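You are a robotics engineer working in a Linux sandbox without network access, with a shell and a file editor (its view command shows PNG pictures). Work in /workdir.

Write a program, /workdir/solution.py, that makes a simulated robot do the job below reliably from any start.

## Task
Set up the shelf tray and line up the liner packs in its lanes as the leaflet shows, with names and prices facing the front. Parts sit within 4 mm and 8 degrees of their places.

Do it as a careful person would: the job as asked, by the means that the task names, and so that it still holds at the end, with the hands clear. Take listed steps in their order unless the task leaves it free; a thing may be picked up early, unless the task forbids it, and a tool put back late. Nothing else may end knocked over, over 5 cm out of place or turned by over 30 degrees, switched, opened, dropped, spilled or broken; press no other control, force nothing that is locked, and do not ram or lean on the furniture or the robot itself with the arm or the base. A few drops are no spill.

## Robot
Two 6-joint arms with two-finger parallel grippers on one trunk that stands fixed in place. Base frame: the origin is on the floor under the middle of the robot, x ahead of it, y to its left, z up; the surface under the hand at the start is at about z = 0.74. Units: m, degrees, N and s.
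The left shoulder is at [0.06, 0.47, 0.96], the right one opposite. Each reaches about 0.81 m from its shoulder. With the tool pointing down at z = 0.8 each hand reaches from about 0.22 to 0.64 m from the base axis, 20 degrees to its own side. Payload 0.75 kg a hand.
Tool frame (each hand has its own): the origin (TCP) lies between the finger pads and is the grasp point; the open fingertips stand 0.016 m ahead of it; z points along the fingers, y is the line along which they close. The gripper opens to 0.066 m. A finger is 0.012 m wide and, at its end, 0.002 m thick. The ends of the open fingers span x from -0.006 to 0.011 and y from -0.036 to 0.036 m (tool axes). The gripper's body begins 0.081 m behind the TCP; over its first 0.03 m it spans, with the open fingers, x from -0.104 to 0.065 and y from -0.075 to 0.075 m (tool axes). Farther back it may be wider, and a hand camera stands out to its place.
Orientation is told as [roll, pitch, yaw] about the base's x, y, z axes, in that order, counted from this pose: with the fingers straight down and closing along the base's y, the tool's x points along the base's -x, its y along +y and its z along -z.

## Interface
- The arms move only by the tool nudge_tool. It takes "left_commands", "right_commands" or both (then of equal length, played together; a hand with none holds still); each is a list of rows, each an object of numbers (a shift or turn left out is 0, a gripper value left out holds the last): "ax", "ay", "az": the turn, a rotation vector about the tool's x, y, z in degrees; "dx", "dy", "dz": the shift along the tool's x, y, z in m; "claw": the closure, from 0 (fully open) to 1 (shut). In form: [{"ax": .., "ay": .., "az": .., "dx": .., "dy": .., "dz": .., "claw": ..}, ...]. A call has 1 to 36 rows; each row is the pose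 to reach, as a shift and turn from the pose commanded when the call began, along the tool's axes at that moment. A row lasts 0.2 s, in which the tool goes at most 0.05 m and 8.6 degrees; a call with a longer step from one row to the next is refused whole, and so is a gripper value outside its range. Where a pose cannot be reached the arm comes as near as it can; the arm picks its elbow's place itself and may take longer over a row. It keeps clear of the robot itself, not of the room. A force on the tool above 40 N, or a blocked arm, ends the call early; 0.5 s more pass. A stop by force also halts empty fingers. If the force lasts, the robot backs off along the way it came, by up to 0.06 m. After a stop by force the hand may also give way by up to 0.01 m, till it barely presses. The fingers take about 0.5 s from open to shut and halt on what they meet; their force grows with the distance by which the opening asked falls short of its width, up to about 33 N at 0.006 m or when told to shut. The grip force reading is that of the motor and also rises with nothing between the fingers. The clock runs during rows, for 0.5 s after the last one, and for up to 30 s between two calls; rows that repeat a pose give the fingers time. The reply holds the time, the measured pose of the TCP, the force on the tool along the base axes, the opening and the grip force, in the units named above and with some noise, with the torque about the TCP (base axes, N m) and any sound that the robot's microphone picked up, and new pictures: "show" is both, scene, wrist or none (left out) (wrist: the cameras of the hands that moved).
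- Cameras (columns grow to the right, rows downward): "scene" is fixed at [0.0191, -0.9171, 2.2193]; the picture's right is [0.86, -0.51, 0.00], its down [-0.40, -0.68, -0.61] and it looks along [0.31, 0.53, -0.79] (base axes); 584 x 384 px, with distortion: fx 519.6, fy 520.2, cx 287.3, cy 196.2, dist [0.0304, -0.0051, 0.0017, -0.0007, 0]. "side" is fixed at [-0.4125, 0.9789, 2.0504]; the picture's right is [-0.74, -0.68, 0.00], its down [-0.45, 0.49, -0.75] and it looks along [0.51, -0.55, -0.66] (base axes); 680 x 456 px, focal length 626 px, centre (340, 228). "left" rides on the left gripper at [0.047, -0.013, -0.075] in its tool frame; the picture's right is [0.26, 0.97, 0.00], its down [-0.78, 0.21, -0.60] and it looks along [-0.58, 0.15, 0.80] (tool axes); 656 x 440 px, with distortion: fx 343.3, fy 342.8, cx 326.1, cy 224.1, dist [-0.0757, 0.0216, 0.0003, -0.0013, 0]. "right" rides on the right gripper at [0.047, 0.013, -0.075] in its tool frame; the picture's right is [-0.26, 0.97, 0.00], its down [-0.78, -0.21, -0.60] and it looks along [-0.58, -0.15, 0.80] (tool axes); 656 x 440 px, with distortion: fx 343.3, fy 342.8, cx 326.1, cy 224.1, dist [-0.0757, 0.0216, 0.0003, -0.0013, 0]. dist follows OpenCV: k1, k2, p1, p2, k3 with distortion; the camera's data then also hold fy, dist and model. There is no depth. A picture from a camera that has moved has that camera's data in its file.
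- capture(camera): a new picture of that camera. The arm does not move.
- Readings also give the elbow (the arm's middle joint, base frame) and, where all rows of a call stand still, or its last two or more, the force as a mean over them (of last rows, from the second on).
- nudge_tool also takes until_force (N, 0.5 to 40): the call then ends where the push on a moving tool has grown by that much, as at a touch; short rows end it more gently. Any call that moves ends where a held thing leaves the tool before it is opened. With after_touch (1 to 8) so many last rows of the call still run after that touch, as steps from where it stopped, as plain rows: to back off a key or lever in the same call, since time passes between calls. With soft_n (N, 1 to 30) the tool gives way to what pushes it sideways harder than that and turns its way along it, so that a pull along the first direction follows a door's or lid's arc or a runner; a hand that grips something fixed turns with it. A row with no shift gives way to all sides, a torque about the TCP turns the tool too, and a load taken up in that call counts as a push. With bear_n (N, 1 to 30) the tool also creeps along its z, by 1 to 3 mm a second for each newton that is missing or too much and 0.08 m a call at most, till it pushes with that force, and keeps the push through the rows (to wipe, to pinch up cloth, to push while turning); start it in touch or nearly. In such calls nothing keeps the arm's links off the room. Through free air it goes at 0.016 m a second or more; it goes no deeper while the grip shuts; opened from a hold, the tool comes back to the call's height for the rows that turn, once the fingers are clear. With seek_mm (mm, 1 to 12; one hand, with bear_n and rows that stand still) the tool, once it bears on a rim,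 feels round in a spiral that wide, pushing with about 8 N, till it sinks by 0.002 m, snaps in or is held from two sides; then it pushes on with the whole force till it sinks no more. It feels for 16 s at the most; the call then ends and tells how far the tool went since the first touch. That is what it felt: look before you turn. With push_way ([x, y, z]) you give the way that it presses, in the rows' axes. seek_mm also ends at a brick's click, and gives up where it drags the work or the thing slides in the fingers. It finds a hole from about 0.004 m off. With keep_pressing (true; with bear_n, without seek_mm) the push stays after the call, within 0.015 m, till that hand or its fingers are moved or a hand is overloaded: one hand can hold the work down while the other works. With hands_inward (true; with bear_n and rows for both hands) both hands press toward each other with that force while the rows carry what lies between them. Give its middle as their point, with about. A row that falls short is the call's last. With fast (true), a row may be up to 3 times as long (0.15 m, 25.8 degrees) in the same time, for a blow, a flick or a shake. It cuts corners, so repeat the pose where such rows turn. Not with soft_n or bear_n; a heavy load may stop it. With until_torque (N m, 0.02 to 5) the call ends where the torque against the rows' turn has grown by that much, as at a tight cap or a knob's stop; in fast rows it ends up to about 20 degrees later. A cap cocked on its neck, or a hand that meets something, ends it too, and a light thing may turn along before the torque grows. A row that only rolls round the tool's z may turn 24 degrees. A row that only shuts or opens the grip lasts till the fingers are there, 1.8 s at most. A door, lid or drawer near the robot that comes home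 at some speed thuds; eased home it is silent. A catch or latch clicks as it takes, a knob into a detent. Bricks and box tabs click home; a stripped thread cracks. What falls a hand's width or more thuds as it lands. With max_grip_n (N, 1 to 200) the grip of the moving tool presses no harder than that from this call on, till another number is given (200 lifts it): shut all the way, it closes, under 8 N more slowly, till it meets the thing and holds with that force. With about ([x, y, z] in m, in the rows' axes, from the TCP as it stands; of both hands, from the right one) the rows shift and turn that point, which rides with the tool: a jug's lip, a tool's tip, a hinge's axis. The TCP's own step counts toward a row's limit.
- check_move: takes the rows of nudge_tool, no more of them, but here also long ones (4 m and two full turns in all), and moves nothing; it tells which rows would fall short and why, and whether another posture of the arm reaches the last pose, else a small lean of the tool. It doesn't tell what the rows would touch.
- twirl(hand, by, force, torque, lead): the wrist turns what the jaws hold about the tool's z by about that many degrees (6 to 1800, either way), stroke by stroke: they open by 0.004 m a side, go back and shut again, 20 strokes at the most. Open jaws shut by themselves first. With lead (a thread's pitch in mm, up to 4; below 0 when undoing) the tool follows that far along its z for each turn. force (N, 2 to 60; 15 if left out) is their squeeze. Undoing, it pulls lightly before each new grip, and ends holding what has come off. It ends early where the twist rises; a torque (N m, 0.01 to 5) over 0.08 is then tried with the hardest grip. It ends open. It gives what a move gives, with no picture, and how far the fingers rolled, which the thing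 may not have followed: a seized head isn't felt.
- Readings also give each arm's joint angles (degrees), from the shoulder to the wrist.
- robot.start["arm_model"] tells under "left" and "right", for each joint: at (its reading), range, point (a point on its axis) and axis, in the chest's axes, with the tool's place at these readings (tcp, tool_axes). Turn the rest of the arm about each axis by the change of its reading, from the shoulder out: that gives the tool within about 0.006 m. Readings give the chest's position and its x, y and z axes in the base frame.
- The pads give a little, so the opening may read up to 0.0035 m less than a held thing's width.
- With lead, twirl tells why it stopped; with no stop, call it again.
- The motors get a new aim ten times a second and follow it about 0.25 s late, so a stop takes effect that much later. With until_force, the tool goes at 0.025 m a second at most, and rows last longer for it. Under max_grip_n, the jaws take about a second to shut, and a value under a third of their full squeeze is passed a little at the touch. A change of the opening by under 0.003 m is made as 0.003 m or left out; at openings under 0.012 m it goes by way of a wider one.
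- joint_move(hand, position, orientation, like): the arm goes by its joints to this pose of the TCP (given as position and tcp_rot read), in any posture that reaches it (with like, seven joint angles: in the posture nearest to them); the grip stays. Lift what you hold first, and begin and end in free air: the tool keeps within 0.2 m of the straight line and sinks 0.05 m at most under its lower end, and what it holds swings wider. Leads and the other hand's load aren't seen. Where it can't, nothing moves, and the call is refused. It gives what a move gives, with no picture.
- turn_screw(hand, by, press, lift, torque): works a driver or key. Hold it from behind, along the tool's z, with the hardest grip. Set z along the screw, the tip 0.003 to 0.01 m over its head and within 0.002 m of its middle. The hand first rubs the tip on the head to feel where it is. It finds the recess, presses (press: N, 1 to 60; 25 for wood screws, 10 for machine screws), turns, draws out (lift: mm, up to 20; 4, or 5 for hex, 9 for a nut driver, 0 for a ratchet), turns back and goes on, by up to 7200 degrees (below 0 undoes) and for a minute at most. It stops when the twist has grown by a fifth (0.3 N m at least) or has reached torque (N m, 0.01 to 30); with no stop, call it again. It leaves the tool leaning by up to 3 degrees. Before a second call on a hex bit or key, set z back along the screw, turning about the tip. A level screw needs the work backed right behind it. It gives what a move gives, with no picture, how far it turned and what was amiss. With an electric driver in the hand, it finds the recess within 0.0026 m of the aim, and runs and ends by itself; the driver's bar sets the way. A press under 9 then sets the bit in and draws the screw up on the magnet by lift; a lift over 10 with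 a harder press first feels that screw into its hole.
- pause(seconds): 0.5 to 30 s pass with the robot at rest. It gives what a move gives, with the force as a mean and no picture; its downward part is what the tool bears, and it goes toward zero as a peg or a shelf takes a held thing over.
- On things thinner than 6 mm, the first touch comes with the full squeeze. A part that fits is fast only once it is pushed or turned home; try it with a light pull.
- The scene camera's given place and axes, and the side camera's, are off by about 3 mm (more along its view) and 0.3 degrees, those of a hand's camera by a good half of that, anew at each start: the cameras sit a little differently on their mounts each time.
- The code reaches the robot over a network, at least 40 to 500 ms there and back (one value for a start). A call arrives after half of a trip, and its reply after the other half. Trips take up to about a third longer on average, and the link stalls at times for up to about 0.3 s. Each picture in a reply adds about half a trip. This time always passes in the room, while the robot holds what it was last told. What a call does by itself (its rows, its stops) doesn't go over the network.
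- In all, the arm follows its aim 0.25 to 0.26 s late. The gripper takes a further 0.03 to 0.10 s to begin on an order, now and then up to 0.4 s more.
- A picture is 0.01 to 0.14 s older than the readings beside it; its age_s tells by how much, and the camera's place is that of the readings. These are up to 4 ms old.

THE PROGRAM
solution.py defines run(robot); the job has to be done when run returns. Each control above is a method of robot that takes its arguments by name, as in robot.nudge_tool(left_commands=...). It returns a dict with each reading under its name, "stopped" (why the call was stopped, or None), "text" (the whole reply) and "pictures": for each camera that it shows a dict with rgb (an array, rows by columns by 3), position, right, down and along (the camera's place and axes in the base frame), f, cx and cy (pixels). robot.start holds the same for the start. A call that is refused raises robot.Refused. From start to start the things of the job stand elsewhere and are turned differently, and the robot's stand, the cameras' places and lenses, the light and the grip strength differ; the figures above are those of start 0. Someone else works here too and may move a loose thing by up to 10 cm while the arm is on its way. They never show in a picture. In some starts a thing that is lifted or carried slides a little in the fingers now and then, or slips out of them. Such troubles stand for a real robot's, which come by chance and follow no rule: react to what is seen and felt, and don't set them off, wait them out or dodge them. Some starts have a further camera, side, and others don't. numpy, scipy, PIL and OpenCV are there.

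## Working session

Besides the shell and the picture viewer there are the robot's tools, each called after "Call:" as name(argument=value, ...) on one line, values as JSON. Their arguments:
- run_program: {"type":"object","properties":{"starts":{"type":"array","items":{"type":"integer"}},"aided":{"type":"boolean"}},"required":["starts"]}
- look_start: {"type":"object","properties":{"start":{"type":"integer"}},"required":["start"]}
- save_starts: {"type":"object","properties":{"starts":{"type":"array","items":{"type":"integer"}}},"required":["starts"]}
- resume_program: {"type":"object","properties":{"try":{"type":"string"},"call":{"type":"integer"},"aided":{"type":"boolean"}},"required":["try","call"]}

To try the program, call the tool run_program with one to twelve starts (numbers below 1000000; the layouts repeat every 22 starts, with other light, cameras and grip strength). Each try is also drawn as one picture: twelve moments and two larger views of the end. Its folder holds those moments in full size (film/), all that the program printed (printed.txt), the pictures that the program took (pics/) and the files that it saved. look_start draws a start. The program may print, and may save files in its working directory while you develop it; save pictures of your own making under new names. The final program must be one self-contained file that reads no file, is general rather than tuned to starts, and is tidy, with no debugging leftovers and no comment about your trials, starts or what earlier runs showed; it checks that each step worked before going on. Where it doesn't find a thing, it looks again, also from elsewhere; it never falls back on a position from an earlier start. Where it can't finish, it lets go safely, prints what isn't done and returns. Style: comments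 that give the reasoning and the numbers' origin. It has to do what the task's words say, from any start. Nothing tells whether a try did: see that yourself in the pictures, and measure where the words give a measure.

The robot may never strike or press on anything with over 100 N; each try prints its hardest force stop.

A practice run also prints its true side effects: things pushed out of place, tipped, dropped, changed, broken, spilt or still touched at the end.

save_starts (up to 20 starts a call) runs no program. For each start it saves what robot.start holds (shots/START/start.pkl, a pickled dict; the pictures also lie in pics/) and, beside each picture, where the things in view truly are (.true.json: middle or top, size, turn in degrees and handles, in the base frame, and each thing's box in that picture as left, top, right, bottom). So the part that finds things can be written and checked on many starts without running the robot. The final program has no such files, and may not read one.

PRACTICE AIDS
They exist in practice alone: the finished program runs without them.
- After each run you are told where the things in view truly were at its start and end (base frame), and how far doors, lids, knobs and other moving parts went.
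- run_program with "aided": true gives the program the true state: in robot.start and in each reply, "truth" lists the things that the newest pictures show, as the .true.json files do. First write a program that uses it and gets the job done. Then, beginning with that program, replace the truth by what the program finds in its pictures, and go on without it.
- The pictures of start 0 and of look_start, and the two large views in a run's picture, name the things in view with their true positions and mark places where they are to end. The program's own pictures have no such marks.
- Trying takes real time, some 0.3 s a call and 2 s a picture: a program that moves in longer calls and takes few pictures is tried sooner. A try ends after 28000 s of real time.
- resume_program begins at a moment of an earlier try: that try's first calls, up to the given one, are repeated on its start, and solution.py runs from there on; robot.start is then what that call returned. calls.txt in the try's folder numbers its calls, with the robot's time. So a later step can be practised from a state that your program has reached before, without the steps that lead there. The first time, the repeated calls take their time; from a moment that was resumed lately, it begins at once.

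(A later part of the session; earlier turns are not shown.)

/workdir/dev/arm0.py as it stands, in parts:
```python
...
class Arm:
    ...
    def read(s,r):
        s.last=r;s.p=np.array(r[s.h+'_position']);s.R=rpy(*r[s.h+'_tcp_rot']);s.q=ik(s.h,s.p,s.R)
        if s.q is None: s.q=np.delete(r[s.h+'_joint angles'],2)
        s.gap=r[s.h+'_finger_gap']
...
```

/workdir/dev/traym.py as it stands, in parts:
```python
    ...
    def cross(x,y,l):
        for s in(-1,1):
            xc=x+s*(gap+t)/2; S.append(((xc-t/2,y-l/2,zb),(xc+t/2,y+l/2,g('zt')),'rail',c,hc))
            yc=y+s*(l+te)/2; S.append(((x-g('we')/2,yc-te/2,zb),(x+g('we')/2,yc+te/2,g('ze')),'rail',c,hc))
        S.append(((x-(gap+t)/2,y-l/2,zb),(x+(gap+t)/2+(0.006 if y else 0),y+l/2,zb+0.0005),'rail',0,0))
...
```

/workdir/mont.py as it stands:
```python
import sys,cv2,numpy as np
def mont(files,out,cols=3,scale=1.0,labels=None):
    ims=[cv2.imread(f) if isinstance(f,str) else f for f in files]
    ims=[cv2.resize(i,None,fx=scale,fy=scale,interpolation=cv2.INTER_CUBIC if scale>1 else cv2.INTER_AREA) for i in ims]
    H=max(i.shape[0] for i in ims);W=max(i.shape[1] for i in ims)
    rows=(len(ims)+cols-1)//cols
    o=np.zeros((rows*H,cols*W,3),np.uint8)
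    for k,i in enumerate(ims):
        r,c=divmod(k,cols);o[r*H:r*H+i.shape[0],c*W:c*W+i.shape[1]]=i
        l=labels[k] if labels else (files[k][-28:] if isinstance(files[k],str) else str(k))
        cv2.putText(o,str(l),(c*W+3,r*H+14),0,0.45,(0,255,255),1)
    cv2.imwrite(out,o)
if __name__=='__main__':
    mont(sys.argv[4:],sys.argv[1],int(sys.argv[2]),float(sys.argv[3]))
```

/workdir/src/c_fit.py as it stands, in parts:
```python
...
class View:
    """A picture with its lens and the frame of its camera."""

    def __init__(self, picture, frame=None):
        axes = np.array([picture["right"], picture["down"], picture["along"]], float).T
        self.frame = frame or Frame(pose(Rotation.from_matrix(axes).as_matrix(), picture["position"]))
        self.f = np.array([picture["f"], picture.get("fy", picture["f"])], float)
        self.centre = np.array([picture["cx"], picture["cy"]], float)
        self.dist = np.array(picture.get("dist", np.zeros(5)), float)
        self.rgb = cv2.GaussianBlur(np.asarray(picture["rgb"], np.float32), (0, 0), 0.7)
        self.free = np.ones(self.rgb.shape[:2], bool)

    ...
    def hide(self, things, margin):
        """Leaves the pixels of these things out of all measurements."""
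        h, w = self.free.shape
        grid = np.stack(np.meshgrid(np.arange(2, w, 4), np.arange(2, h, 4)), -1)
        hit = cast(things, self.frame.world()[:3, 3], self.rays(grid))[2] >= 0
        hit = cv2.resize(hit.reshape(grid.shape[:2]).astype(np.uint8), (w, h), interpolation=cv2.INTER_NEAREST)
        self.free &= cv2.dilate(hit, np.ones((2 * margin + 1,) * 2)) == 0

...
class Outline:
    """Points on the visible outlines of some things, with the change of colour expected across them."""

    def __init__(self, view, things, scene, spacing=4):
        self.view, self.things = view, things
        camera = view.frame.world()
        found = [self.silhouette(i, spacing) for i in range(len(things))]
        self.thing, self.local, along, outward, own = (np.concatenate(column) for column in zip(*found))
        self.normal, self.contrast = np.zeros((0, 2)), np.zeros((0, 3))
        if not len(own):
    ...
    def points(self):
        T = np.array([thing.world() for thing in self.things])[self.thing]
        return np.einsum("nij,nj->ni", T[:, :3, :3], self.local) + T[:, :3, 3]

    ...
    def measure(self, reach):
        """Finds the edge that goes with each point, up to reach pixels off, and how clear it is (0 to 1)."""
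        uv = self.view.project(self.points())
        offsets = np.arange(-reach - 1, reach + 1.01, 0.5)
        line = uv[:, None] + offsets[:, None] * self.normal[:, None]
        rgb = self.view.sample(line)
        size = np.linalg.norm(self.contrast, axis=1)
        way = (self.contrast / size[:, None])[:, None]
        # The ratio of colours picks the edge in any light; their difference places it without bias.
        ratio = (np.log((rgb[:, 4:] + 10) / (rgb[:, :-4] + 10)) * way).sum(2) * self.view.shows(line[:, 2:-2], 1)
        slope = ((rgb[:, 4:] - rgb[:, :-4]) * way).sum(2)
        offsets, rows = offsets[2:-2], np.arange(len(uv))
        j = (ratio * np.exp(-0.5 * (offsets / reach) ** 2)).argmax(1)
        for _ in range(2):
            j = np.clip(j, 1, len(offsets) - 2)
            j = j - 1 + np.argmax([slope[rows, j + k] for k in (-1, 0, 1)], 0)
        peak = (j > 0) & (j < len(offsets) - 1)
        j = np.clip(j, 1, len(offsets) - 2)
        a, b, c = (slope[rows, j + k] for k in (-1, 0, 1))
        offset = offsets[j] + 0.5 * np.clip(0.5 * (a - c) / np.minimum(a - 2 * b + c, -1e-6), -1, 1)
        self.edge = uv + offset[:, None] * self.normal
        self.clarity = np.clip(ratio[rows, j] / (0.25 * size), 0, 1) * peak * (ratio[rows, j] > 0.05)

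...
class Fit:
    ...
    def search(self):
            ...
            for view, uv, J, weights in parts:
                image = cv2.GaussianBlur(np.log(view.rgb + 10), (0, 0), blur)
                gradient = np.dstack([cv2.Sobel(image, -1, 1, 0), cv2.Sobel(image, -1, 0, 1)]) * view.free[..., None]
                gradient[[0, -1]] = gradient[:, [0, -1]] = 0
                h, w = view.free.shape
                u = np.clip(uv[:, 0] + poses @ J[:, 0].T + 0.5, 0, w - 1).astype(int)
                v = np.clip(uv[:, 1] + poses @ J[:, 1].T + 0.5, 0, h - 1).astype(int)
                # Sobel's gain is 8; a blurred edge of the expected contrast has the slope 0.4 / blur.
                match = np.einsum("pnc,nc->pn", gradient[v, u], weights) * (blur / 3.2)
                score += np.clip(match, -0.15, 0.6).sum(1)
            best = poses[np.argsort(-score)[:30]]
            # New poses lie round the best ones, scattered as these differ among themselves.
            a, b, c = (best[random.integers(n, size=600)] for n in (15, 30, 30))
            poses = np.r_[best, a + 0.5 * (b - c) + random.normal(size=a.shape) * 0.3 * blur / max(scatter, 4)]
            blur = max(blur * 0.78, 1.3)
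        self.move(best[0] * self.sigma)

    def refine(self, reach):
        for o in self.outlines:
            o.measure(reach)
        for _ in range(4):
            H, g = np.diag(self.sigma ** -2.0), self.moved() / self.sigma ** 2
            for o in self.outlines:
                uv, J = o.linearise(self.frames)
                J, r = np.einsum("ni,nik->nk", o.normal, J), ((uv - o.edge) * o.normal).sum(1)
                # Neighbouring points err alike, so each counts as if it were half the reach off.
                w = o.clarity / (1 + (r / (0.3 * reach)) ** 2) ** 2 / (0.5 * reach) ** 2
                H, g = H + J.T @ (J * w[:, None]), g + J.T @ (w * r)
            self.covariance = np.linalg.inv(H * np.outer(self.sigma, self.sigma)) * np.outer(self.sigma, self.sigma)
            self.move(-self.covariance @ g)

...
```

```bash
cd /workdir && cat > src/a_geo.py <<'E'
import itertools

import cv2
import numpy as np
from scipy.optimize import least_squares
from scipy.spatial import ConvexHull
from scipy.spatial.transform import Rotation

# ---------------------------------------------------------------- poses (4 x 4 matrices, m)

MM = 0.001
DEG = np.pi / 180
X, Y, Z = np.eye(3)
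DOWN = np.diag([-1.0, 1.0, -1.0])       # the tool's axes at roll, pitch and yaw 0


def turn(axis, degrees):
    return cv2.Rodrigues(np.asarray(axis, float) * degrees * DEG)[0]


def rotvec(R):
    return Rotation.from_matrix(R).as_rotvec()


def pose(R=np.eye(3), t=(0, 0, 0)):
    T = np.eye(4)
    T[:3, :3], T[:3, 3] = R, t
    return T


def shift(x=0.0, y=0.0, z=0.0):
    return pose(t=(x, y, z))


def flat(x, y, z, yaw=0.0):
    return pose(turn(Z, yaw), (x, y, z))


def inv(T):
    return pose(T[:3, :3].T, -T[:3, :3].T @ T[:3, 3])


def apply(T, points):
    return np.asarray(points) @ T[:3, :3].T + T[:3, 3]


def step(x):
    """The pose for a shift x[:3] and a turn x[3:] (m, rad)."""
    return pose(turn(x[3:], 1 / DEG), x[:3])


def difference(A, B):
    """Shift and turn from A to B, in A's axes."""
    D = inv(A) @ B
    return np.r_[D[:3, 3], rotvec(D[:3, :3])]


def yaw_of(T):
    return np.arctan2(T[1, 0], T[0, 0]) / DEG


def unit(v):
    return v / np.linalg.norm(v, axis=-1, keepdims=True)


def spread(shift_mm, turn_deg):
    """The covariance of a pose from its standard deviations, each one number or one per axis."""
    return np.diag(np.r_[np.ones(3) * shift_mm * MM, np.ones(3) * turn_deg * DEG] ** 2 + 1e-14)
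E
cat > src/b_shape.py <<'E'


# ---------------------------------------------------------------- shapes

# Colours as the hands' cameras show them. Only ratios are used, so light and colour cast drop out.
COLOURS = {
    "white": (185, 195, 205), "shade": (115, 122, 132), "rail": (68, 75, 85), "mat": (105, 115, 130),
    "rim": (105, 85, 55), "table": (150, 132, 100), "leaflet": (160, 160, 150), "robot": (28, 28, 30),
    "teal": (25, 100, 105), "black": (30, 33, 42), "yellow": (165, 135, 20), "rose": (200, 75, 120),
    "plain": (185, 197, 210), "film": (150, 150, 150),
}
COLOUR_NAMES = list(COLOURS)
LOG_COLOURS = np.log(np.array(list(COLOURS.values()), float) + 10)


def telling(own, behind):
    """Whether an outline of one colour shows reliably against another."""
    if own in ("rim", "shade") or "film" in (own, behind):      # side faces and packs: their look varies
        return False
    if own == "rail":                                           # a rail's lit bevel is as grey as the mat
        return behind == "white"
    if own == "mat":
        return behind in ("rim", "table")
    return np.linalg.norm(LOG_COLOURS[COLOUR_NAMES.index(own)] - LOG_COLOURS[COLOUR_NAMES.index(behind)]) > 0.3


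TELLING = np.array([[telling(own, behind) for behind in COLOURS] for own in COLOURS])


def box(x, y, z):
    """Corners of a box from its ranges in mm."""
    return np.array(list(itertools.product(x, y, z)), float) * MM


class Shape:
    """Convex solids, each given by its corners and a colour name."""

    def __init__(self, solids, spacing=8 * MM):
        planes, edges = [], []
        for k, (points, _) in enumerate(solids):
            hull = ConvexHull(points)
            planes.append(np.unique(np.round(hull.equations, 7) + 0.0, axis=0))
            for i, neighbours in enumerate(hull.neighbors):
                for corner, j in enumerate(neighbours):
                    n1, n2 = hull.equations[[i, j], :3]
                    if j > i and n1 @ n2 < 1 - 1e-8:
                        a, b = points[np.delete(hull.simplices[i], corner)]
                        edges.append((a, b, n1, n2, k))
        most = max(map(len, planes))
        self.planes = np.array([np.resize(p, (most, 4)) for p in planes], np.float32)
        self.low = np.array([p.min(0) for p, _ in solids], np.float32)
        self.high = np.array([p.max(0) for p, _ in solids], np.float32)
        self.colour = np.array([COLOUR_NAMES.index(c) for _, c in solids])
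        self.a, self.b, self.n1, self.n2, self.solid = map(np.array, zip(*edges))
        self.corners = np.concatenate([p for p, _ in solids])
        self.samples = np.concatenate([np.linspace(a, b, int(np.linalg.norm(b - a) / spacing) + 2)
                                       for a, b in zip(self.a, self.b)])
        self.middle = (self.low.min(0) + self.high.max(0)) / 2
        self.half = self.high.max(0) - self.middle

    def cast(self, origin, rays):
        """Distance along each ray to the first solid hit, and that solid's colour."""
        origin, rays = origin.astype(np.float32), rays.astype(np.float32) + 1e-12
        distance, colour = np.full(len(rays), np.inf), np.full(len(rays), -1)
        near, far = 0, np.inf
        for i in range(3):
            t0 = (self.low[:, i] - origin[i]) / rays[:, i, None]
            t1 = (self.high[:, i] - origin[i]) / rays[:, i, None]
            near, far = np.maximum(near, np.minimum(t0, t1)), np.minimum(far, np.maximum(t0, t1))
        r, k = np.nonzero(near <= far)
        slope = (self.planes[k, :, :3] @ rays[r, :, None])[..., 0] + 1e-12
        t = -(self.planes[..., :3] @ origin + self.planes[..., 3])[k] / slope
        enter = np.where(slope < 0, t, -np.inf).max(1, initial=-np.inf)
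        hit = np.nonzero((enter < np.where(slope > 0, t, np.inf).min(1, initial=np.inf)) & (enter > 0))[0]
        hit = hit[np.argsort(-enter[hit])]
        distance[r[hit]], colour[r[hit]] = enter[hit], self.colour[k[hit]]
        return distance, colour

    def clearance(self, points, enough):
        """A lower bound on the points' distance from the shape (negative inside), up to enough."""
        points = points[(np.abs(points - self.middle) < self.half + enough).all(1)]
        heights = points @ self.planes[..., :3].transpose(0, 2, 1) + self.planes[:, None, :, 3]
        return heights.max(2).min(initial=enough)


class Frame:
    """A pose T in its parent frame, with a shape if it is a thing."""

    def __init__(self, T, parent=None, shape=None):
        self.T, self.parent, self.shape = T, parent, shape

    def world(self):
        return self.T if self.parent is None else self.parent.world() @ self.T

    def within(self, other):
        return self is other or (self.parent is not None and self.parent.within(other))

    def put(self, T, parent=None):
        """Sets the pose in the base frame, and the frame that it rides with from here on."""
        self.T, self.parent = T if parent is None else inv(parent.world()) @ T, parent


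def cast(things, origin, rays):
    """Distance along each ray to the first thing hit, and the colour there."""
    distance, colour = np.full(len(rays), np.inf), np.full(len(rays), -1)
    for thing in things:
        T = thing.world()
        d, c = thing.shape.cast(apply(inv(T), origin), rays @ T[:3, :3])
        nearer = d < distance
        distance[nearer], colour[nearer] = d[nearer], c[nearer]
    return distance, colour


def clearance(movers, things, enough=0.02):
    """The least distance between two groups of things, up to enough."""
    for thing in things:
        to_thing = inv(thing.world())
        for mover in movers:
            T, a, b = to_thing @ mover.world(), mover.shape, thing.shape
            if (np.abs(apply(T, a.middle) - b.middle) < b.half + np.abs(T[:3, :3]) @ a.half + enough).all():
                enough = min(b.clearance(apply(T, a.samples), enough), a.clearance(apply(inv(T), b.corners), enough))
    return enough
E
cat > src/d_models.py <<'E'


# ---------------------------------------------------------------- the kit (mm, measured in close-up pictures)

MAT_TOP = 0.748                 # m; the mat is 8 mm thick and lies on the table
FLOOR, RAIL_TOP = 5.5, 17.6     # above the tray's underside
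BACK_X, FENCE_X, TICKET_X = 137.9, -122.0, -136.8       # the cross slots, from the tray's middle
LANE = 88.4                     # from divider to divider
PACK_X = (97.0, 37.8, -21.4, -80.6)                     # four packs spread evenly over a lane, as drawn
KINDS = {                       # length, thickness, height, colour
    "back plate": (192, 3, 70, "black"), "divider": (245, 3, 42, "teal"), "fence": (192, 3, 38, "yellow"),
    "plain ticket": (56, 3, 36, "plain"), "rose ticket": (56, 3, 36, "rose"),
    "plain pack": (73, 51, 59, "film"), "rose pack": (73, 51, 59, "film"),
}
SHAPES = {kind: Shape([(box((-l / 2, l / 2), (-t / 2, t / 2), (0, h)), colour)])
          for kind, (l, t, h, colour) in KINDS.items()}


class Part(Frame):
    """A plate, ticket or pack. Origin: the middle of its underside; x runs along it; any print faces -y."""

    def __init__(self, kind, T):
        super().__init__(T, None, SHAPES[kind])
        self.kind, self.is_pack = kind, kind.endswith("pack")
        self.length, self.thickness, self.height = np.array(KINDS[kind][:3]) * MM


def tray_shape():
    def rail(x, y, bevel, bevel_height):
        inner = [(a + bevel, b - bevel) for a, b in (sorted(x), sorted(y))]
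        return np.r_[box(x, y, (FLOOR, RAIL_TOP - bevel_height)), box(*inner, (RAIL_TOP,))], "rail"

    def slot_floor(x, y):
        return box(x, y, (FLOOR, FLOOR + 0.5)), "rail"

    solids = [(box((-145.7, 145.3), (-102, 102), (FLOOR - 0.1, FLOOR)), "white"),
              (box((-145.68, 145.28), (-101.98, 101.98), (0, FLOOR - 0.2)), "shade")]
    for x, y, half in ((BACK_X, 0, 97.5), (FENCE_X, 0, 97.5), (TICKET_X, LANE / 2, 29.3), (TICKET_X, -LANE / 2, 29.3)):
        solids.append(slot_floor((x - 4, x + (10 if y else 4)), (y - half, y + half)))
        for s in (-1, 1):
            solids.append(rail((x + 2 * s, x + 5.85 * s), (y - half, y + half), 1.6, 2.5))
            solids.append(rail((x - 5.9, x + 5.9), (y + half * s, y + (half + 3.85) * s), 1.6, 2.5))
    for y, x in itertools.product((-LANE, 0, LANE), ((-116, -84.7), (100.5, 132))):
        solids.append(slot_floor(x, (y - 2, y + 2)))
        solids += [rail(x, (y + 1.8 * s, y + 4.75 * s), 1.3, 3.2) for s in (-1, 1)]
    return Shape(solids)


def mat_shape():
    """The mat, the table round it and the leaflet that leans behind it; origin in the middle of its top."""
    return Shape([(box((-169.7, 169.7), (-430, 430), (-0.1, 0)), "mat"),
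                  (box((-169.68, 169.68), (-429.98, 429.98), (-8, -0.2)), "rim"),
                  (box((169.7, 182), (-430, 430), (-8, -7)), "shade"),
                  (box((-340, 300), (-900, 600), (-40, -8)), "table"),
                  (np.r_[box((178, 183), (-205, 205), (-8,)), box((258, 263), (-205, 205), (265,))], "leaflet")], 1.0)


def pack_print(kind, blur, pitch):
    """Points on a pack's domed top and the green of its print there: name, text line, two waves at the front."""
    x, y = np.meshgrid(np.arange(-36, 36.1, 0.5), np.arange(-28, 28.1, 0.5))
    light, dark = (1.65, 0.44) if kind == "rose pack" else (0.77, 0.2)
    green = np.ones(x.shape)
    green[(np.abs(x) < 18.4) & (np.abs(y - 8.8) < 2.5)] += 0.47 * (dark - 1)
    green[(np.abs(x) < 25.1) & (np.abs(y + 0.8) < 1.9)] += 0.4 * (dark - 1)
    green[y < -13.3 - 1.8 * np.cos((x + 7.2) * 2 * np.pi / 23.7)] = light
    green[y < -18.4 + 1.8 * np.cos((x + 2.5) * 2 * np.pi / 23.7)] = dark
    green = cv2.GaussianBlur(green, (0, 0), 2 * blur)
    n = round(2 * pitch)
    x, y, green = (a[12:97:n, 12:133:n] for a in (x, y, green))
    return np.dstack([x, y, 62.2 - 3.0 * (x / 36) ** 2 - 3.7 * (y / 25) ** 2]) * MM, green


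# ---------------------------------------------------------------- the hand (mm, tool axes)

def finger_shapes(side):
    """The wedge of a finger and its knuckle, from the pad's place (side: +1 or -1 along y)."""
    wedge = np.r_[box((-1.55, 8.4), (0, 1.8), (16,)),
                  np.array([(-20.75, 5.2, -38), (15.4, 5.2, -38), (19.1, 25.4, -38), (-10, 25.4, -38)]) * MM]
    knuckle = [box((6, 25), (4, 28), (-64, -45)), np.r_[wedge[4:], box((-28, 16), (7, 32), (-81,))]]
    return [Shape([(p * (1, side, 1), "robot") for p in solids], spacing)
            for solids, spacing in (([wedge], 2 * MM), (knuckle, 8 * MM))]


FINGERS = {side: finger_shapes(side) for side in (-1, 1)}
TIP = np.array([3.4, 0, 16]) * MM       # between the ends of the fingers
OPEN = 0.066
# The body as the robot's description bounds it, the camera beside it, and the wrist behind both.
BODY = Shape([(box((-104, 65), (-75, 75), (-125, -81)), "robot"), (box((48, 68), (-35, 35), (-81, -76)), "robot"),
              (box((-50, 60), (-45, 45), (-230, -125)), "robot")], 12 * MM)
LINK = Shape([(box((-20, 320), (-45, 45), (-45, 45)), "robot")], 20 * MM)       # upper arm or forearm


def camera_mount(side):
    """The described place of a hand's camera (side: +1 left, -1 right)."""
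    return pose(turn(Z, 165.15 * side) @ turn(Y, 36.62) @ turn(Z, -90), np.array([47.2, -12.45 * side, -75.45]) * MM)
E
git init -q . 2>/dev/null; mv src/d_models.py src/c_models.py; rm src/c_fit.py
cat > src/d_fit.py <<'E'


# ---------------------------------------------------------------- fitting shapes to pictures

class View:
    """A picture with its lens and the frame of its camera."""

    def __init__(self, picture, frame=None):
        axes = np.array([picture["right"], picture["down"], picture["along"]], float).T
        self.frame = frame or Frame(pose(Rotation.from_matrix(axes).as_matrix(), picture["position"]))
        self.f = np.array([picture["f"], picture.get("fy", picture["f"])], float)
        self.centre = np.array([picture["cx"], picture["cy"]], float)
        self.dist = np.array(picture.get("dist", np.zeros(5)), float)
        self.rgb = cv2.GaussianBlur(np.asarray(picture["rgb"], np.float32), (0, 0), 0.7)
        self.free = np.ones(self.rgb.shape[:2], bool)

    def eye(self):
        return self.frame.world()[:3, 3]

    def pixels(self, local):
        depth = np.maximum(local[..., 2], 1e-3)
        x, y = local[..., 0] / depth, local[..., 1] / depth
        k1, k2, p1, p2, k3 = self.dist
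        r2 = np.minimum(x * x + y * y, 2)       # the lens polynomial only holds inside the picture
        radial = 1 + r2 * (k1 + r2 * (k2 + r2 * k3))
        u = x * radial + 2 * p1 * x * y + p2 * (r2 + 2 * x * x)
        v = y * radial + 2 * p2 * x * y + p1 * (r2 + 2 * y * y)
        return np.stack([u, v], -1) * self.f + self.centre

    def project(self, points):
        return self.pixels(apply(inv(self.frame.world()), points))

    def rays(self, uv):
        K = np.array([[self.f[0], 0, self.centre[0]], [0, self.f[1], self.centre[1]], [0, 0, 1]])
        xy = cv2.undistortPoints(np.asarray(uv, float).reshape(-1, 1, 2), K, self.dist).reshape(-1, 2)
        return np.c_[xy, np.ones(len(xy))] @ self.frame.world()[:3, :3].T

    def shows(self, uv, margin=3):
        h, w = self.free.shape
        u, v = uv[..., 0], uv[..., 1]
        inside = (u > margin) & (u < w - 1 - margin) & (v > margin) & (v < h - 1 - margin)
        return inside & self.free[np.clip(v, 0, h - 1).astype(int), np.clip(u, 0, w - 1).astype(int)]

    def sees(self, points, things):
        """Which of the points are in the picture and not behind one of the things."""
        return self.shows(self.project(points)) & (cast(things, self.eye(), points - self.eye())[0] > 0.99)

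    def colours(self, things, pitch):
        """The colour that the things give to every pitch-th pixel, or -1."""
        h, w = self.free.shape
        grid = np.stack(np.meshgrid(np.arange(pitch // 2, w, pitch), np.arange(pitch // 2, h, pitch)), -1)
        return cast(things, self.eye(), self.rays(grid))[1].reshape(grid.shape[:2])

    def hide(self, things, margin=6):
        """Leaves the pixels of these things out of all measurements."""
        hit = (self.colours(things, 4) >= 0).astype(np.uint8)
        hit = cv2.resize(hit, self.free.shape[::-1], interpolation=cv2.INTER_NEAREST)
        self.free &= cv2.dilate(hit, np.ones((2 * margin + 1,) * 2)) == 0


def sample(image, uv):
    uv = uv.astype(np.float32)
    return cv2.remap(image, uv[..., 0], uv[..., 1], cv2.INTER_LINEAR, borderMode=cv2.BORDER_REPLICATE)


def evolve(score, first, later, rounds):
    """A random search for the best of six standard normal numbers; score(candidates, round) rates many at once."""
    random = np.random.default_rng(0)
    candidates = random.normal(size=(first, 6))
    candidates[0] = 0
    for k in range(rounds):
        best = candidates[np.argsort(0.5 * (candidates ** 2).sum(1) - score(candidates, k))[:30]]
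        # New candidates lie round the best ones, scattered as these differ among themselves.
        a, b, c = (best[random.integers(n, size=later)] for n in (15, 30, 30))
        candidates = np.r_[best, a + 0.5 * (b - c) + random.normal(size=a.shape) * 0.1 * 0.78 ** k]
    return best[0]


class Outline:
    """Points on the visible outlines of some things, with the change of colour expected across them."""

    def __init__(self, view, things, scene):
        self.view, self.things = view, things
        found = [self.silhouette(i) for i in range(len(things))]
        self.thing, self.local, along, outward, own = (np.concatenate(column) for column in zip(*found))
        if not len(own):
            return
        points = self.points()
        uv = view.project(points)
        tangent = view.project(points + 1e-4 * along) - uv
        normal = unit(tangent[:, ::-1] * (1, -1) + 1e-12)
        normal *= np.sign(((view.project(points + 1e-4 * outward) - uv) * normal).sum(1))[:, None]
        depth = apply(inv(view.frame.world()), points)[:, 2]
        # One ray just inside the outline tells that it is visible, two outside what lies behind it.
        rays = view.rays(np.concatenate([uv + k * normal for k in (-0.3, 1.0, 2.5)]))
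        distance, colour = (a.reshape(3, -1) for a in cast(scene, view.eye(), rays))
        keep = ((colour[0] == own) & (np.abs(distance[0] - depth) < 0.01 + 0.03 * depth) & (colour[1] >= 0)
                & (colour[1] == colour[2]) & (distance[1] > depth - 0.006) & TELLING[own, colour[1]])
        self.thing, self.local, self.normal = self.thing[keep], self.local[keep], normal[keep]
        self.contrast = (LOG_COLOURS[colour[1]] - LOG_COLOURS[own])[keep]

    def silhouette(self, i, spacing=4):
        shape, T = self.things[i].shape, self.things[i].world()
        to_camera = inv(self.view.frame.world()) @ T
        sight = inv(to_camera)[:3, 3] - shape.a
        edges = np.nonzero(((sight * shape.n1).sum(1) > 0) != ((sight * shape.n2).sum(1) > 0))[0]
        run = shape.b - shape.a
        counts = (np.linalg.norm(run[edges], axis=1) / (0.7 * MM)).astype(int) + 1
        e, n = np.repeat(edges, counts), np.repeat(counts, counts)
        along = (np.arange(len(e)) - np.repeat(np.cumsum(counts) - counts, counts) + 0.5) / n
        local = shape.a[e] + along[:, None] * run[e]
        seen = apply(to_camera, local)
        uv = self.view.pixels(seen)
        length = np.linalg.norm(self.view.pixels(apply(to_camera, local + run[e] / n[:, None])) - uv, axis=1)
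        length = np.minimum(length, spacing) * (self.view.shows(uv) & (seen[:, 2] > 0.02))
        pick = np.nonzero(np.diff(np.cumsum(length) // spacing, prepend=0))[0]
        e = e[pick]
        return (np.full(len(e), i), local[pick], unit(run[e]) @ T[:3, :3].T,
                (shape.n1[e] + shape.n2[e]) @ T[:3, :3].T, shape.colour[shape.solid[e]])

    def points(self):
        T = np.array([thing.world() for thing in self.things])[self.thing]
        return np.einsum("nij,nj->ni", T[:, :3, :3], self.local) + T[:, :3, 3]

    def linearise(self, frame):
        """The points' pixels, and their change (n, 2, 6) with a small step of a frame."""
        points, T = self.points(), frame.world()
        uv = self.view.project(points)
        by_shift = np.stack([(self.view.project(points + 1e-6 * e) - uv) / 1e-6 for e in np.eye(3)], -1)
        by_turn = np.cross((points - T[:3, 3])[:, None], by_shift)
        sign = -1 if self.view.frame.within(frame) and not self.things[0].within(frame) else 1
        return uv, sign * np.concatenate([by_shift @ T[:3, :3], by_turn @ T[:3, :3]], -1)

    def measure(self, reach):
        """Finds the edge that goes with each point, up to reach pixels off, and how clear it is (0 to 1)."""
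        uv = self.view.project(self.points())
        offsets = np.arange(-reach - 1, reach + 1.01, 0.5)
        line = uv[:, None] + offsets[:, None] * self.normal[:, None]
        rgb, way = sample(self.view.rgb, line), unit(self.contrast)[:, None]
        # The ratio of colours picks the edge in any light; their difference places it without bias.
        ratio = (np.log((rgb[:, 4:] + 10) / (rgb[:, :-4] + 10)) * way).sum(2) * self.view.shows(line[:, 2:-2], 1)
        slope = ((rgb[:, 4:] - rgb[:, :-4]) * way).sum(2)
        offsets, rows = offsets[2:-2], np.arange(len(uv))
        j = (ratio * np.exp(-0.5 * (offsets / reach) ** 2)).argmax(1)
        for _ in range(2):
            j = np.clip(j, 1, len(offsets) - 2)
            j = j - 1 + np.argmax([slope[rows, j + k] for k in (-1, 0, 1)], 0)
        peak = (j > 0) & (j < len(offsets) - 1)
        j = np.clip(j, 1, len(offsets) - 2)
        a, b, c = (slope[rows, j + k] for k in (-1, 0, 1))
        offset = offsets[j] + 0.5 * np.clip(0.5 * (a - c) / np.minimum(a - 2 * b + c, -1e-6), -1, 1)
        self.edge = uv + offset[:, None] * self.normal
        strength = ratio[rows, j] / np.linalg.norm(self.contrast, axis=1)
        self.clarity = np.clip(4 * strength, 0, 1) * peak * (ratio[rows, j] > 0.05)

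    def misfit(self):
        return ((self.view.project(self.points()) - self.edge) * self.normal).sum(1)


class Fit:
    """Moves a frame, within its prior covariance, so that the things' outlines lie on the picture's edges.

    The frame is that of the things or of the camera. It is put back unless the fit is good: share is the part
    of the outline that lies on an edge, count the number of such points.
    """

    def __init__(self, view, things, scene, frame, prior, least=0.6):
        self.view, self.frame, self.start = view, frame, frame.T
        self.root, self.covariance = np.linalg.cholesky(prior), prior
        self.share = self.count = 0
        for reach in (None, 5, 3.5, 2.5, 2):
            if reach in (None, 5, 2.5):
                self.outline = Outline(view, things, scene)
            if len(self.outline.thing) < 12:
                break
            self.refine(reach) if reach else self.search()
        else:
            on_edge = (np.abs(self.outline.misfit()) < 1.2) & (self.outline.clarity > 0.3)
            self.share, self.count = on_edge.mean(), on_edge.sum()
        self.moved = difference(self.start, frame.T)
        self.good = self.share >= least and self.count >= 20
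        if not self.good:
            frame.T = self.start

    def search(self):
        """Scores random poses from the whole prior, on ever sharper pictures."""
        uv, J = self.outline.linearise(self.frame)
        k = np.unique(np.linspace(0, len(uv) - 1, 250).astype(int))
        uv, J, contrast, normal = uv[k], J[k] @ self.root, self.outline.contrast[k], self.outline.normal[k]
        way = contrast / (contrast ** 2).sum(1)[:, None]
        weights = np.c_[way * normal[:, :1], way * normal[:, 1:]].astype(np.float32)
        scatter = np.sqrt(6 * np.mean(J ** 2))
        logs, (h, w) = np.log(self.view.rgb + 10), self.view.free.shape

        def score(candidates, k):
            blur = max(min(scatter / 4, 6) * 0.78 ** k, 1.3)
            image = cv2.GaussianBlur(logs, (0, 0), blur)
            gradient = np.dstack([cv2.Sobel(image, -1, 1, 0), cv2.Sobel(image, -1, 0, 1)]) * self.view.free[..., None]
            gradient[[0, -1]] = gradient[:, [0, -1]] = 0
            u = np.clip(uv[:, 0] + candidates @ J[:, 0].T + 0.5, 0, w - 1).astype(int)
            v = np.clip(uv[:, 1] + candidates @ J[:, 1].T + 0.5, 0, h - 1).astype(int)
            # Sobel's gain is 8; a blurred edge of the expected contrast has the slope 0.4 / blur.
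            match = np.einsum("pnc,nc->pn", gradient[v, u], weights) * (blur / 3.2)
            return np.clip(match, -0.15, 0.6).sum(1)

        if scatter > 1.5:
            self.frame.T = self.start @ step(self.root @ evolve(score, 3000 if scatter > 10 else 800, 600, 8))

    def refine(self, reach):
        outline = self.outline
        outline.measure(reach)
        for _ in range(4):
            uv, J = outline.linearise(self.frame)
            J, r = np.einsum("ni,nik->nk", outline.normal, J) @ self.root, ((uv - outline.edge) * outline.normal).sum(1)
            # Neighbouring points err alike, so each counts as if it were half the reach off.
            w = outline.clarity / (1 + (r / (0.3 * reach)) ** 2) ** 2 / (0.5 * reach) ** 2
            left = np.linalg.inv(np.eye(6) + J.T @ (J * w[:, None]))
            slope = np.linalg.solve(self.root, difference(self.start, self.frame.T)) + J.T @ (w * r)
            self.frame.T = self.frame.T @ step(-self.root @ left @ slope)
        self.covariance = self.root @ left @ self.root.T


def fit_print(view, pack, scene, prior, least=0.78):
    """Moves a pack so that the print on its top matches the picture. Returns the correlation, or 0 if poor."""
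    root, start, others = np.linalg.cholesky(prior), pack.world(), [t for t in scene if t is not pack]
    to_camera = inv(view.frame.world()) @ start
    pixels_per_mm = view.f[0] * MM / np.linalg.norm(apply(to_camera, pack.height * Z))

    def matcher(blur, pitch, at):
        points, green = pack_print(pack.kind, blur, pitch)
        points, green = points.reshape(-1, 3), green.ravel()
        seen = view.sees(apply(start @ step(root @ at), points), others)
        if seen.mean() < 0.6:
            return None
        points, green = points[seen], green[seen]
        image = cv2.GaussianBlur(view.rgb[..., 1], (0, 0), 0.8 * blur * pixels_per_mm)
        # Light falls unevenly on the dome: plain slopes of brightness are taken out of picture and print.
        slopes = np.linalg.qr(np.c_[np.ones(len(points)), points[:, :2]])[0]
        green = unit(green - slopes @ (slopes.T @ green))

        def compare(candidates):
            x = candidates @ root.T
            moved = points @ Rotation.from_rotvec(x[:, 3:]).as_matrix().transpose(0, 2, 1) + x[:, None, :3]
            values = sample(image, view.pixels(apply(to_camera, moved))).astype(float)
            return unit(values - values @ slopes @ slopes.T + 1e-9), green
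        return compare

    coarse = matcher(2.0, 3.0, np.zeros(6))
    if not coarse:
        return 0
    found = evolve(lambda candidates, _: 200 * np.dot(*coarse(candidates)), 800, 200, 8)
    fine = matcher(1.2, 1.5, found)
    if not fine:
        return 0

    def residuals(candidates):
        values, green = fine(candidates)
        return np.c_[30 * (values - green * (values @ green)[:, None]), 0.25 * candidates]

    def slopes(z):
        return (residuals(z + 0.03 * np.eye(6)) - residuals(z - 0.03 * np.eye(6))).T / 0.06

    # The loss discounts highlights on the film.
    found = least_squares(lambda z: residuals(z[None])[0], found, slopes, loss="soft_l1", f_scale=0.3, max_nfev=15).x
    match = np.dot(*fine(found[None]))[0]
    if match < least:
        return 0
    pack.put(start @ step(root @ found), pack.parent)
    return match
E
cat > src/e_find.py <<'E'


# ---------------------------------------------------------------- finding things without a guess

def ground(centre, half, pitch, z):
    """A level grid of points; columns run along x and rows along y."""
    x, y = np.meshgrid(*(c + np.arange(-h, h, pitch) for c, h in zip(centre, half)))
    return np.dstack([x, y, np.full(x.shape, z)])


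def sweep(image, templates, grid, yaws, least):
    """Places in a picture from above where a template matches, best first: (correlation, name, pose)."""
    size = int(np.hypot(*image.shape))
    found = []
    for yaw in yaws:
        M = cv2.getRotationMatrix2D((image.shape[1] / 2, image.shape[0] / 2), float(yaw), 1)
        M[:, 2] += (size - np.array(image.shape[::-1])) / 2
        turned = cv2.warpAffine(image, M, (size, size))
        for name, template in templates.items():
            match = cv2.matchTemplate(turned, template.astype(np.float32), cv2.TM_CCOEFF_NORMED)
            for v, u in zip(*np.nonzero((match > least) & (match == cv2.dilate(match, np.ones((9, 9)))))):
                column, row = cv2.invertAffineTransform(M) @ np.r_[(u, v) + (np.array(template.shape[::-1]) - 1) / 2, 1]
                x, y, _ = grid[0, 0] + column * (grid[0, 1] - grid[0, 0]) + row * (grid[1, 0] - grid[0, 0])
                found.append((match[v, u], name, flat(x, y, MAT_TOP, yaw)))
    return sorted(found, key=lambda f: -f[0])


def find_tray(view, shape):
    """The pose of the empty tray, to a few mm, or None. It faces the robot, so 30 degrees either way will do."""
    pitch, z = 4 * MM, MAT_TOP + FLOOR * MM
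    model = ground((0, 0), (0.162, 0.118), pitch / 2, 0)
    colour = shape.cast(5 * Z, model.reshape(-1, 3) - 5 * Z)[1].reshape(model.shape[:2])
    template = LOG_COLOURS[np.where(colour < 0, COLOUR_NAMES.index("mat"), colour), 2]
    template = cv2.resize(cv2.GaussianBlur(template, (0, 0), 1.5), None, fx=0.5, fy=0.5, interpolation=cv2.INTER_AREA)
    grid = ground((0.55, 0), (0.4, 0.6), pitch, z)
    image = np.log(sample(view.rgb[..., 2], view.project(grid)) + 10)
    found = sweep(image, {"tray": template}, grid, range(-30, 31, 3), 0.6)
    return found[0][2] if found else None


ON_MAT = spread((3, 3, 0.3), (0.1, 0.1, 4))


def find_packs(view, scene):
    """Packs whose top is seen steeply enough that it can't be taken for the front, which has the same print."""
    pitch, z = 1.5 * MM, MAT_TOP + 60 * MM
    radius = min(view.eye()[2] - z, 0.25)
    grid = ground(view.eye(), (radius + 0.04,) * 2, pitch, z)
    uv = view.project(grid)
    green = np.log(sample(cv2.GaussianBlur(view.rgb[..., 1], (0, 0), 1.2), uv) + 10)
    # Faint noise keeps the correlation near 0 where there is nothing to see.
    green = green * view.shows(uv) + np.random.default_rng(0).normal(0, 0.03, green.shape)
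    templates = {kind: np.log(pack_print(kind, 1.3, 1.5)[1]) for kind in ("plain pack", "rose pack")}
    packs, tried = [], []
    for _, kind, T in sweep(green.astype(np.float32), templates, grid, np.arange(0, 360, 7.5), 0.62)[:150]:
        pack = Part(kind, T @ shift(y=1 * MM))      # the print's model is centred 1 mm ahead of the pack
        top = apply(pack.T, box((-20, 0, 20), (-5, 5, 15), (60,)))
        red, _, blue = np.median(sample(view.rgb, view.project(top)[None])[0] / np.median(sample(view.rgb[..., 1], view.project(top)[None])), 0)
        if ((red > 1.4) != (kind == "rose pack") or blue < 0.85 or np.linalg.norm(T[:2, 3] - view.eye()[:2]) > radius
                or any(k == kind and np.abs(difference(T, other) / (6 * MM, 6 * MM, 1, 1, 1, 20 * DEG)).max() < 1
                       for k, other in tried)
                or np.mean(cast(packs, view.eye(), top - view.eye())[1] >= 0) > 0.5):
            continue
        tried.append((kind, T))
        if fit_print(view, pack, scene, ON_MAT):
            packs.append(pack)
    return packs


def find_plates(view, scene, kinds):
    """Upright plates and tickets: a thin strip of ground above which all is in their colour, from foot to top."""
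    logs = np.log(view.rgb + 10)
    on_mat = view.colours(scene, 8) == COLOUR_NAMES.index("mat")
    if on_mat.sum() < 20:
        return []
    logs += LOG_COLOURS[COLOUR_NAMES.index("mat")] - np.median(logs[4::8, 4::8][on_mat], 0)
    names = ("mat", "table", "rim", "teal", "black", "yellow", "rose", "plain")
    # Shade changes brightness far more than hue, so brightness counts for less.
    features = np.array([[1, -1, 0], [0, -1, 1], [0.2, 0.2, 0.2]], np.float32).T
    known = LOG_COLOURS[[COLOUR_NAMES.index(name) for name in names]] @ features
    label = np.argmin([((logs @ features - k.astype(np.float32)) ** 2).sum(2) for k in known], 0)
    plates, pitch = [], 1.5 * MM
    grid = ground(view.eye(), (0.35, 0.35), pitch, MAT_TOP)
    for kind in kinds:
        length, _, height, colour = KINDS[kind]
        mask = cv2.dilate(((label == names.index(colour)) & view.free).astype(np.uint8), np.ones((3, 3)))
        foot = np.ones(grid.shape[:2], np.uint8)
        for z in (12, (height + 12) / 2, height):       # the stands hide the lowest 10 mm
            uv = view.project(grid + z * MM * Z)
            foot &= sample(mask, uv) & view.shows(uv)
        count, pieces = cv2.connectedComponents(foot)
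        for k in np.nonzero(np.bincount(pieces.ravel(), minlength=count)[1:] > 0.35 * length / 1.5)[0] + 1:
            points = grid[pieces == k][:, :2]
            along = np.linalg.eigh(np.cov(points.T))[1][:, 1]
            offsets = (points - points.mean(0)) @ np.array([along, along[::-1] * (-1, 1)]).T
            seen, width = np.ptp(offsets, axis=0) / MM
            if not (0.6 * length < seen < length + 25 and width < 25):
                continue
            middle = points.mean(0) + along * (offsets[:, 0].min() + offsets[:, 0].max()) / 2
            plate = Part(kind, flat(*middle, MAT_TOP, np.arctan2(*along[::-1]) / DEG))
            prior = spread((3 + abs(length - seen) / 2, 2 + width / 4, 0.2), (2, 0.1, 400 / seen))
            fit = Fit(view, [plate], scene + plates + [plate], plate, prior, least=0.7)
            if fit.good and fit.covariance[0, 0] < (2 * MM) ** 2 and clearance([plate], plates) > 0.01:
                plates.append(plate)
    return plates
E
cat > dev/vz.py <<'E'
import sys,pickle,time,glob,json,os
sys.path[:0]=['/workdir','/workdir/dev']
from mont import mont
for _f in sorted(glob.glob('/workdir/src/[a-z]_*.py')): exec(compile(open(_f).read(),_f,'exec'),globals())
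np.set_printoptions(precision=2,suppress=True,linewidth=220)
def draw(view,outl=None,s=1,extra=(),wire=()):
    im=cv2.resize((255*(np.clip(view.rgb[...,::-1],0,255)/255.)**0.7).astype('uint8'),None,fx=s,fy=s,interpolation=cv2.INTER_CUBIC)
    im[cv2.resize((~view.free).astype('uint8'),None,fx=s,fy=s,interpolation=cv2.INTER_NEAREST)>0,0]=120
    for o in (outl if isinstance(outl,list) else [outl]):
      if o is not None and len(o.thing):
        m=o.misfit() if hasattr(o,'edge') else None
        for i,p in enumerate(view.project(o.points())):
            c=(0,255,255) if m is None else ((0,255,0) if abs(m[i])<1.2 and o.clarity[i]>0.3 else (0,0,255))
            cv2.circle(im,tuple(np.round((p*s+(s-1)/2)*16).astype(int)),14,c,-1,cv2.LINE_AA,4)
    for P in list(extra)+[apply(t.world(),t.shape.samples) for t in wire]:
        for p in view.project(P):
            if abs(p).max()<2000: cv2.circle(im,tuple(np.round((p*s+(s-1)/2)*16).astype(int)),14,(0,255,255),-1,cv2.LINE_AA,4)
    return im
def mmdeg(x): return np.r_[np.asarray(x)[:3]/MM,np.asarray(x)[3:]/DEG]
E
cat > dev/t23.py <<'E'
from vz import *
TS=tray_shape();MS=mat_shape()
for st in range(20):
    s=pickle.load(open(f'shots/{st}/start.pkl','rb'));tr=json.load(open(glob.glob(f'shots/{st}/**/*scene*.true.json',recursive=True)[0]))
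    tr=tr if isinstance(tr,list) else tr['things']
    y0=[t['centre'][1] for t in tr if 'back plate' in t['name']][0]+.3135
    out=[]
    for c in('scene','side'):
        if c not in s['pictures']: continue
        v=View(s['pictures'][c]);t0=time.time();T=find_tray(v,TS)
        out.append(None if T is None else np.r_[(T[:2,3]-(.55,y0))/MM,yaw_of(T)])
    print(st,out,round(time.time()-t0,2))
E
python3 dev/t23.py
```

```text
0 [array([-8. ,  5.5,  0. ]), None] 0.09
1 [array([ 0. , -3.5,  0. ]), None] 0.08
2 [None, array([0. , 0.5, 0. ])] 0.09
3 [array([0. , 0.5, 0. ]), array([ 0. , -7.5,  0. ])] 0.08
4 [array([ 8. , -1.5,  0. ]), None] 0.08
5 [array([-4. ,  2.5,  0. ]), None] 0.08
6 [array([-8. ,  6.5,  0. ]), array([-8. , -1.5,  0. ])] 0.08
7 [array([ 0. , -5.5,  0. ]), array([-4. ,  6.5,  0. ])] 0.09
8 [None, array([ 0. , -6.5,  0. ])] 0.08
9 [array([ 4. , -1.5,  0. ]), array([-8. , -1.5,  0. ])] 0.08
10 [array([-4. ,  6.5,  0. ]), None] 0.08
11 [array([0. , 5.5, 0. ]), array([  4. , -10.5,   0. ])] 0.08
12 [array([-12. ,   1.5,   0. ]), array([-227.58,  422.06,   -3.  ])] 0.08
13 [array([-240. , -481.5,    0. ]), array([-288. ,  442.5,    0. ])] 0.08
14 [array([-4. , -1.5,  0. ]), array([ 0. , -9.5,  0. ])] 0.08
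15 [array([-288. ,  442.5,    0. ]), array([0. , 2.5, 0. ])] 0.09
16 [array([ 4. , -1.5,  0. ]), None] 0.09
17 [array([12. , -6.5,  0. ]), array([-233.67,  382.32,   -3.  ])] 0.09
18 [None, array([0. , 7.5, 0. ])] 0.08
19 [array([-218.9, -179.2,    3. ]), array([-4. ,  0.5,  0. ])] 0.09
```

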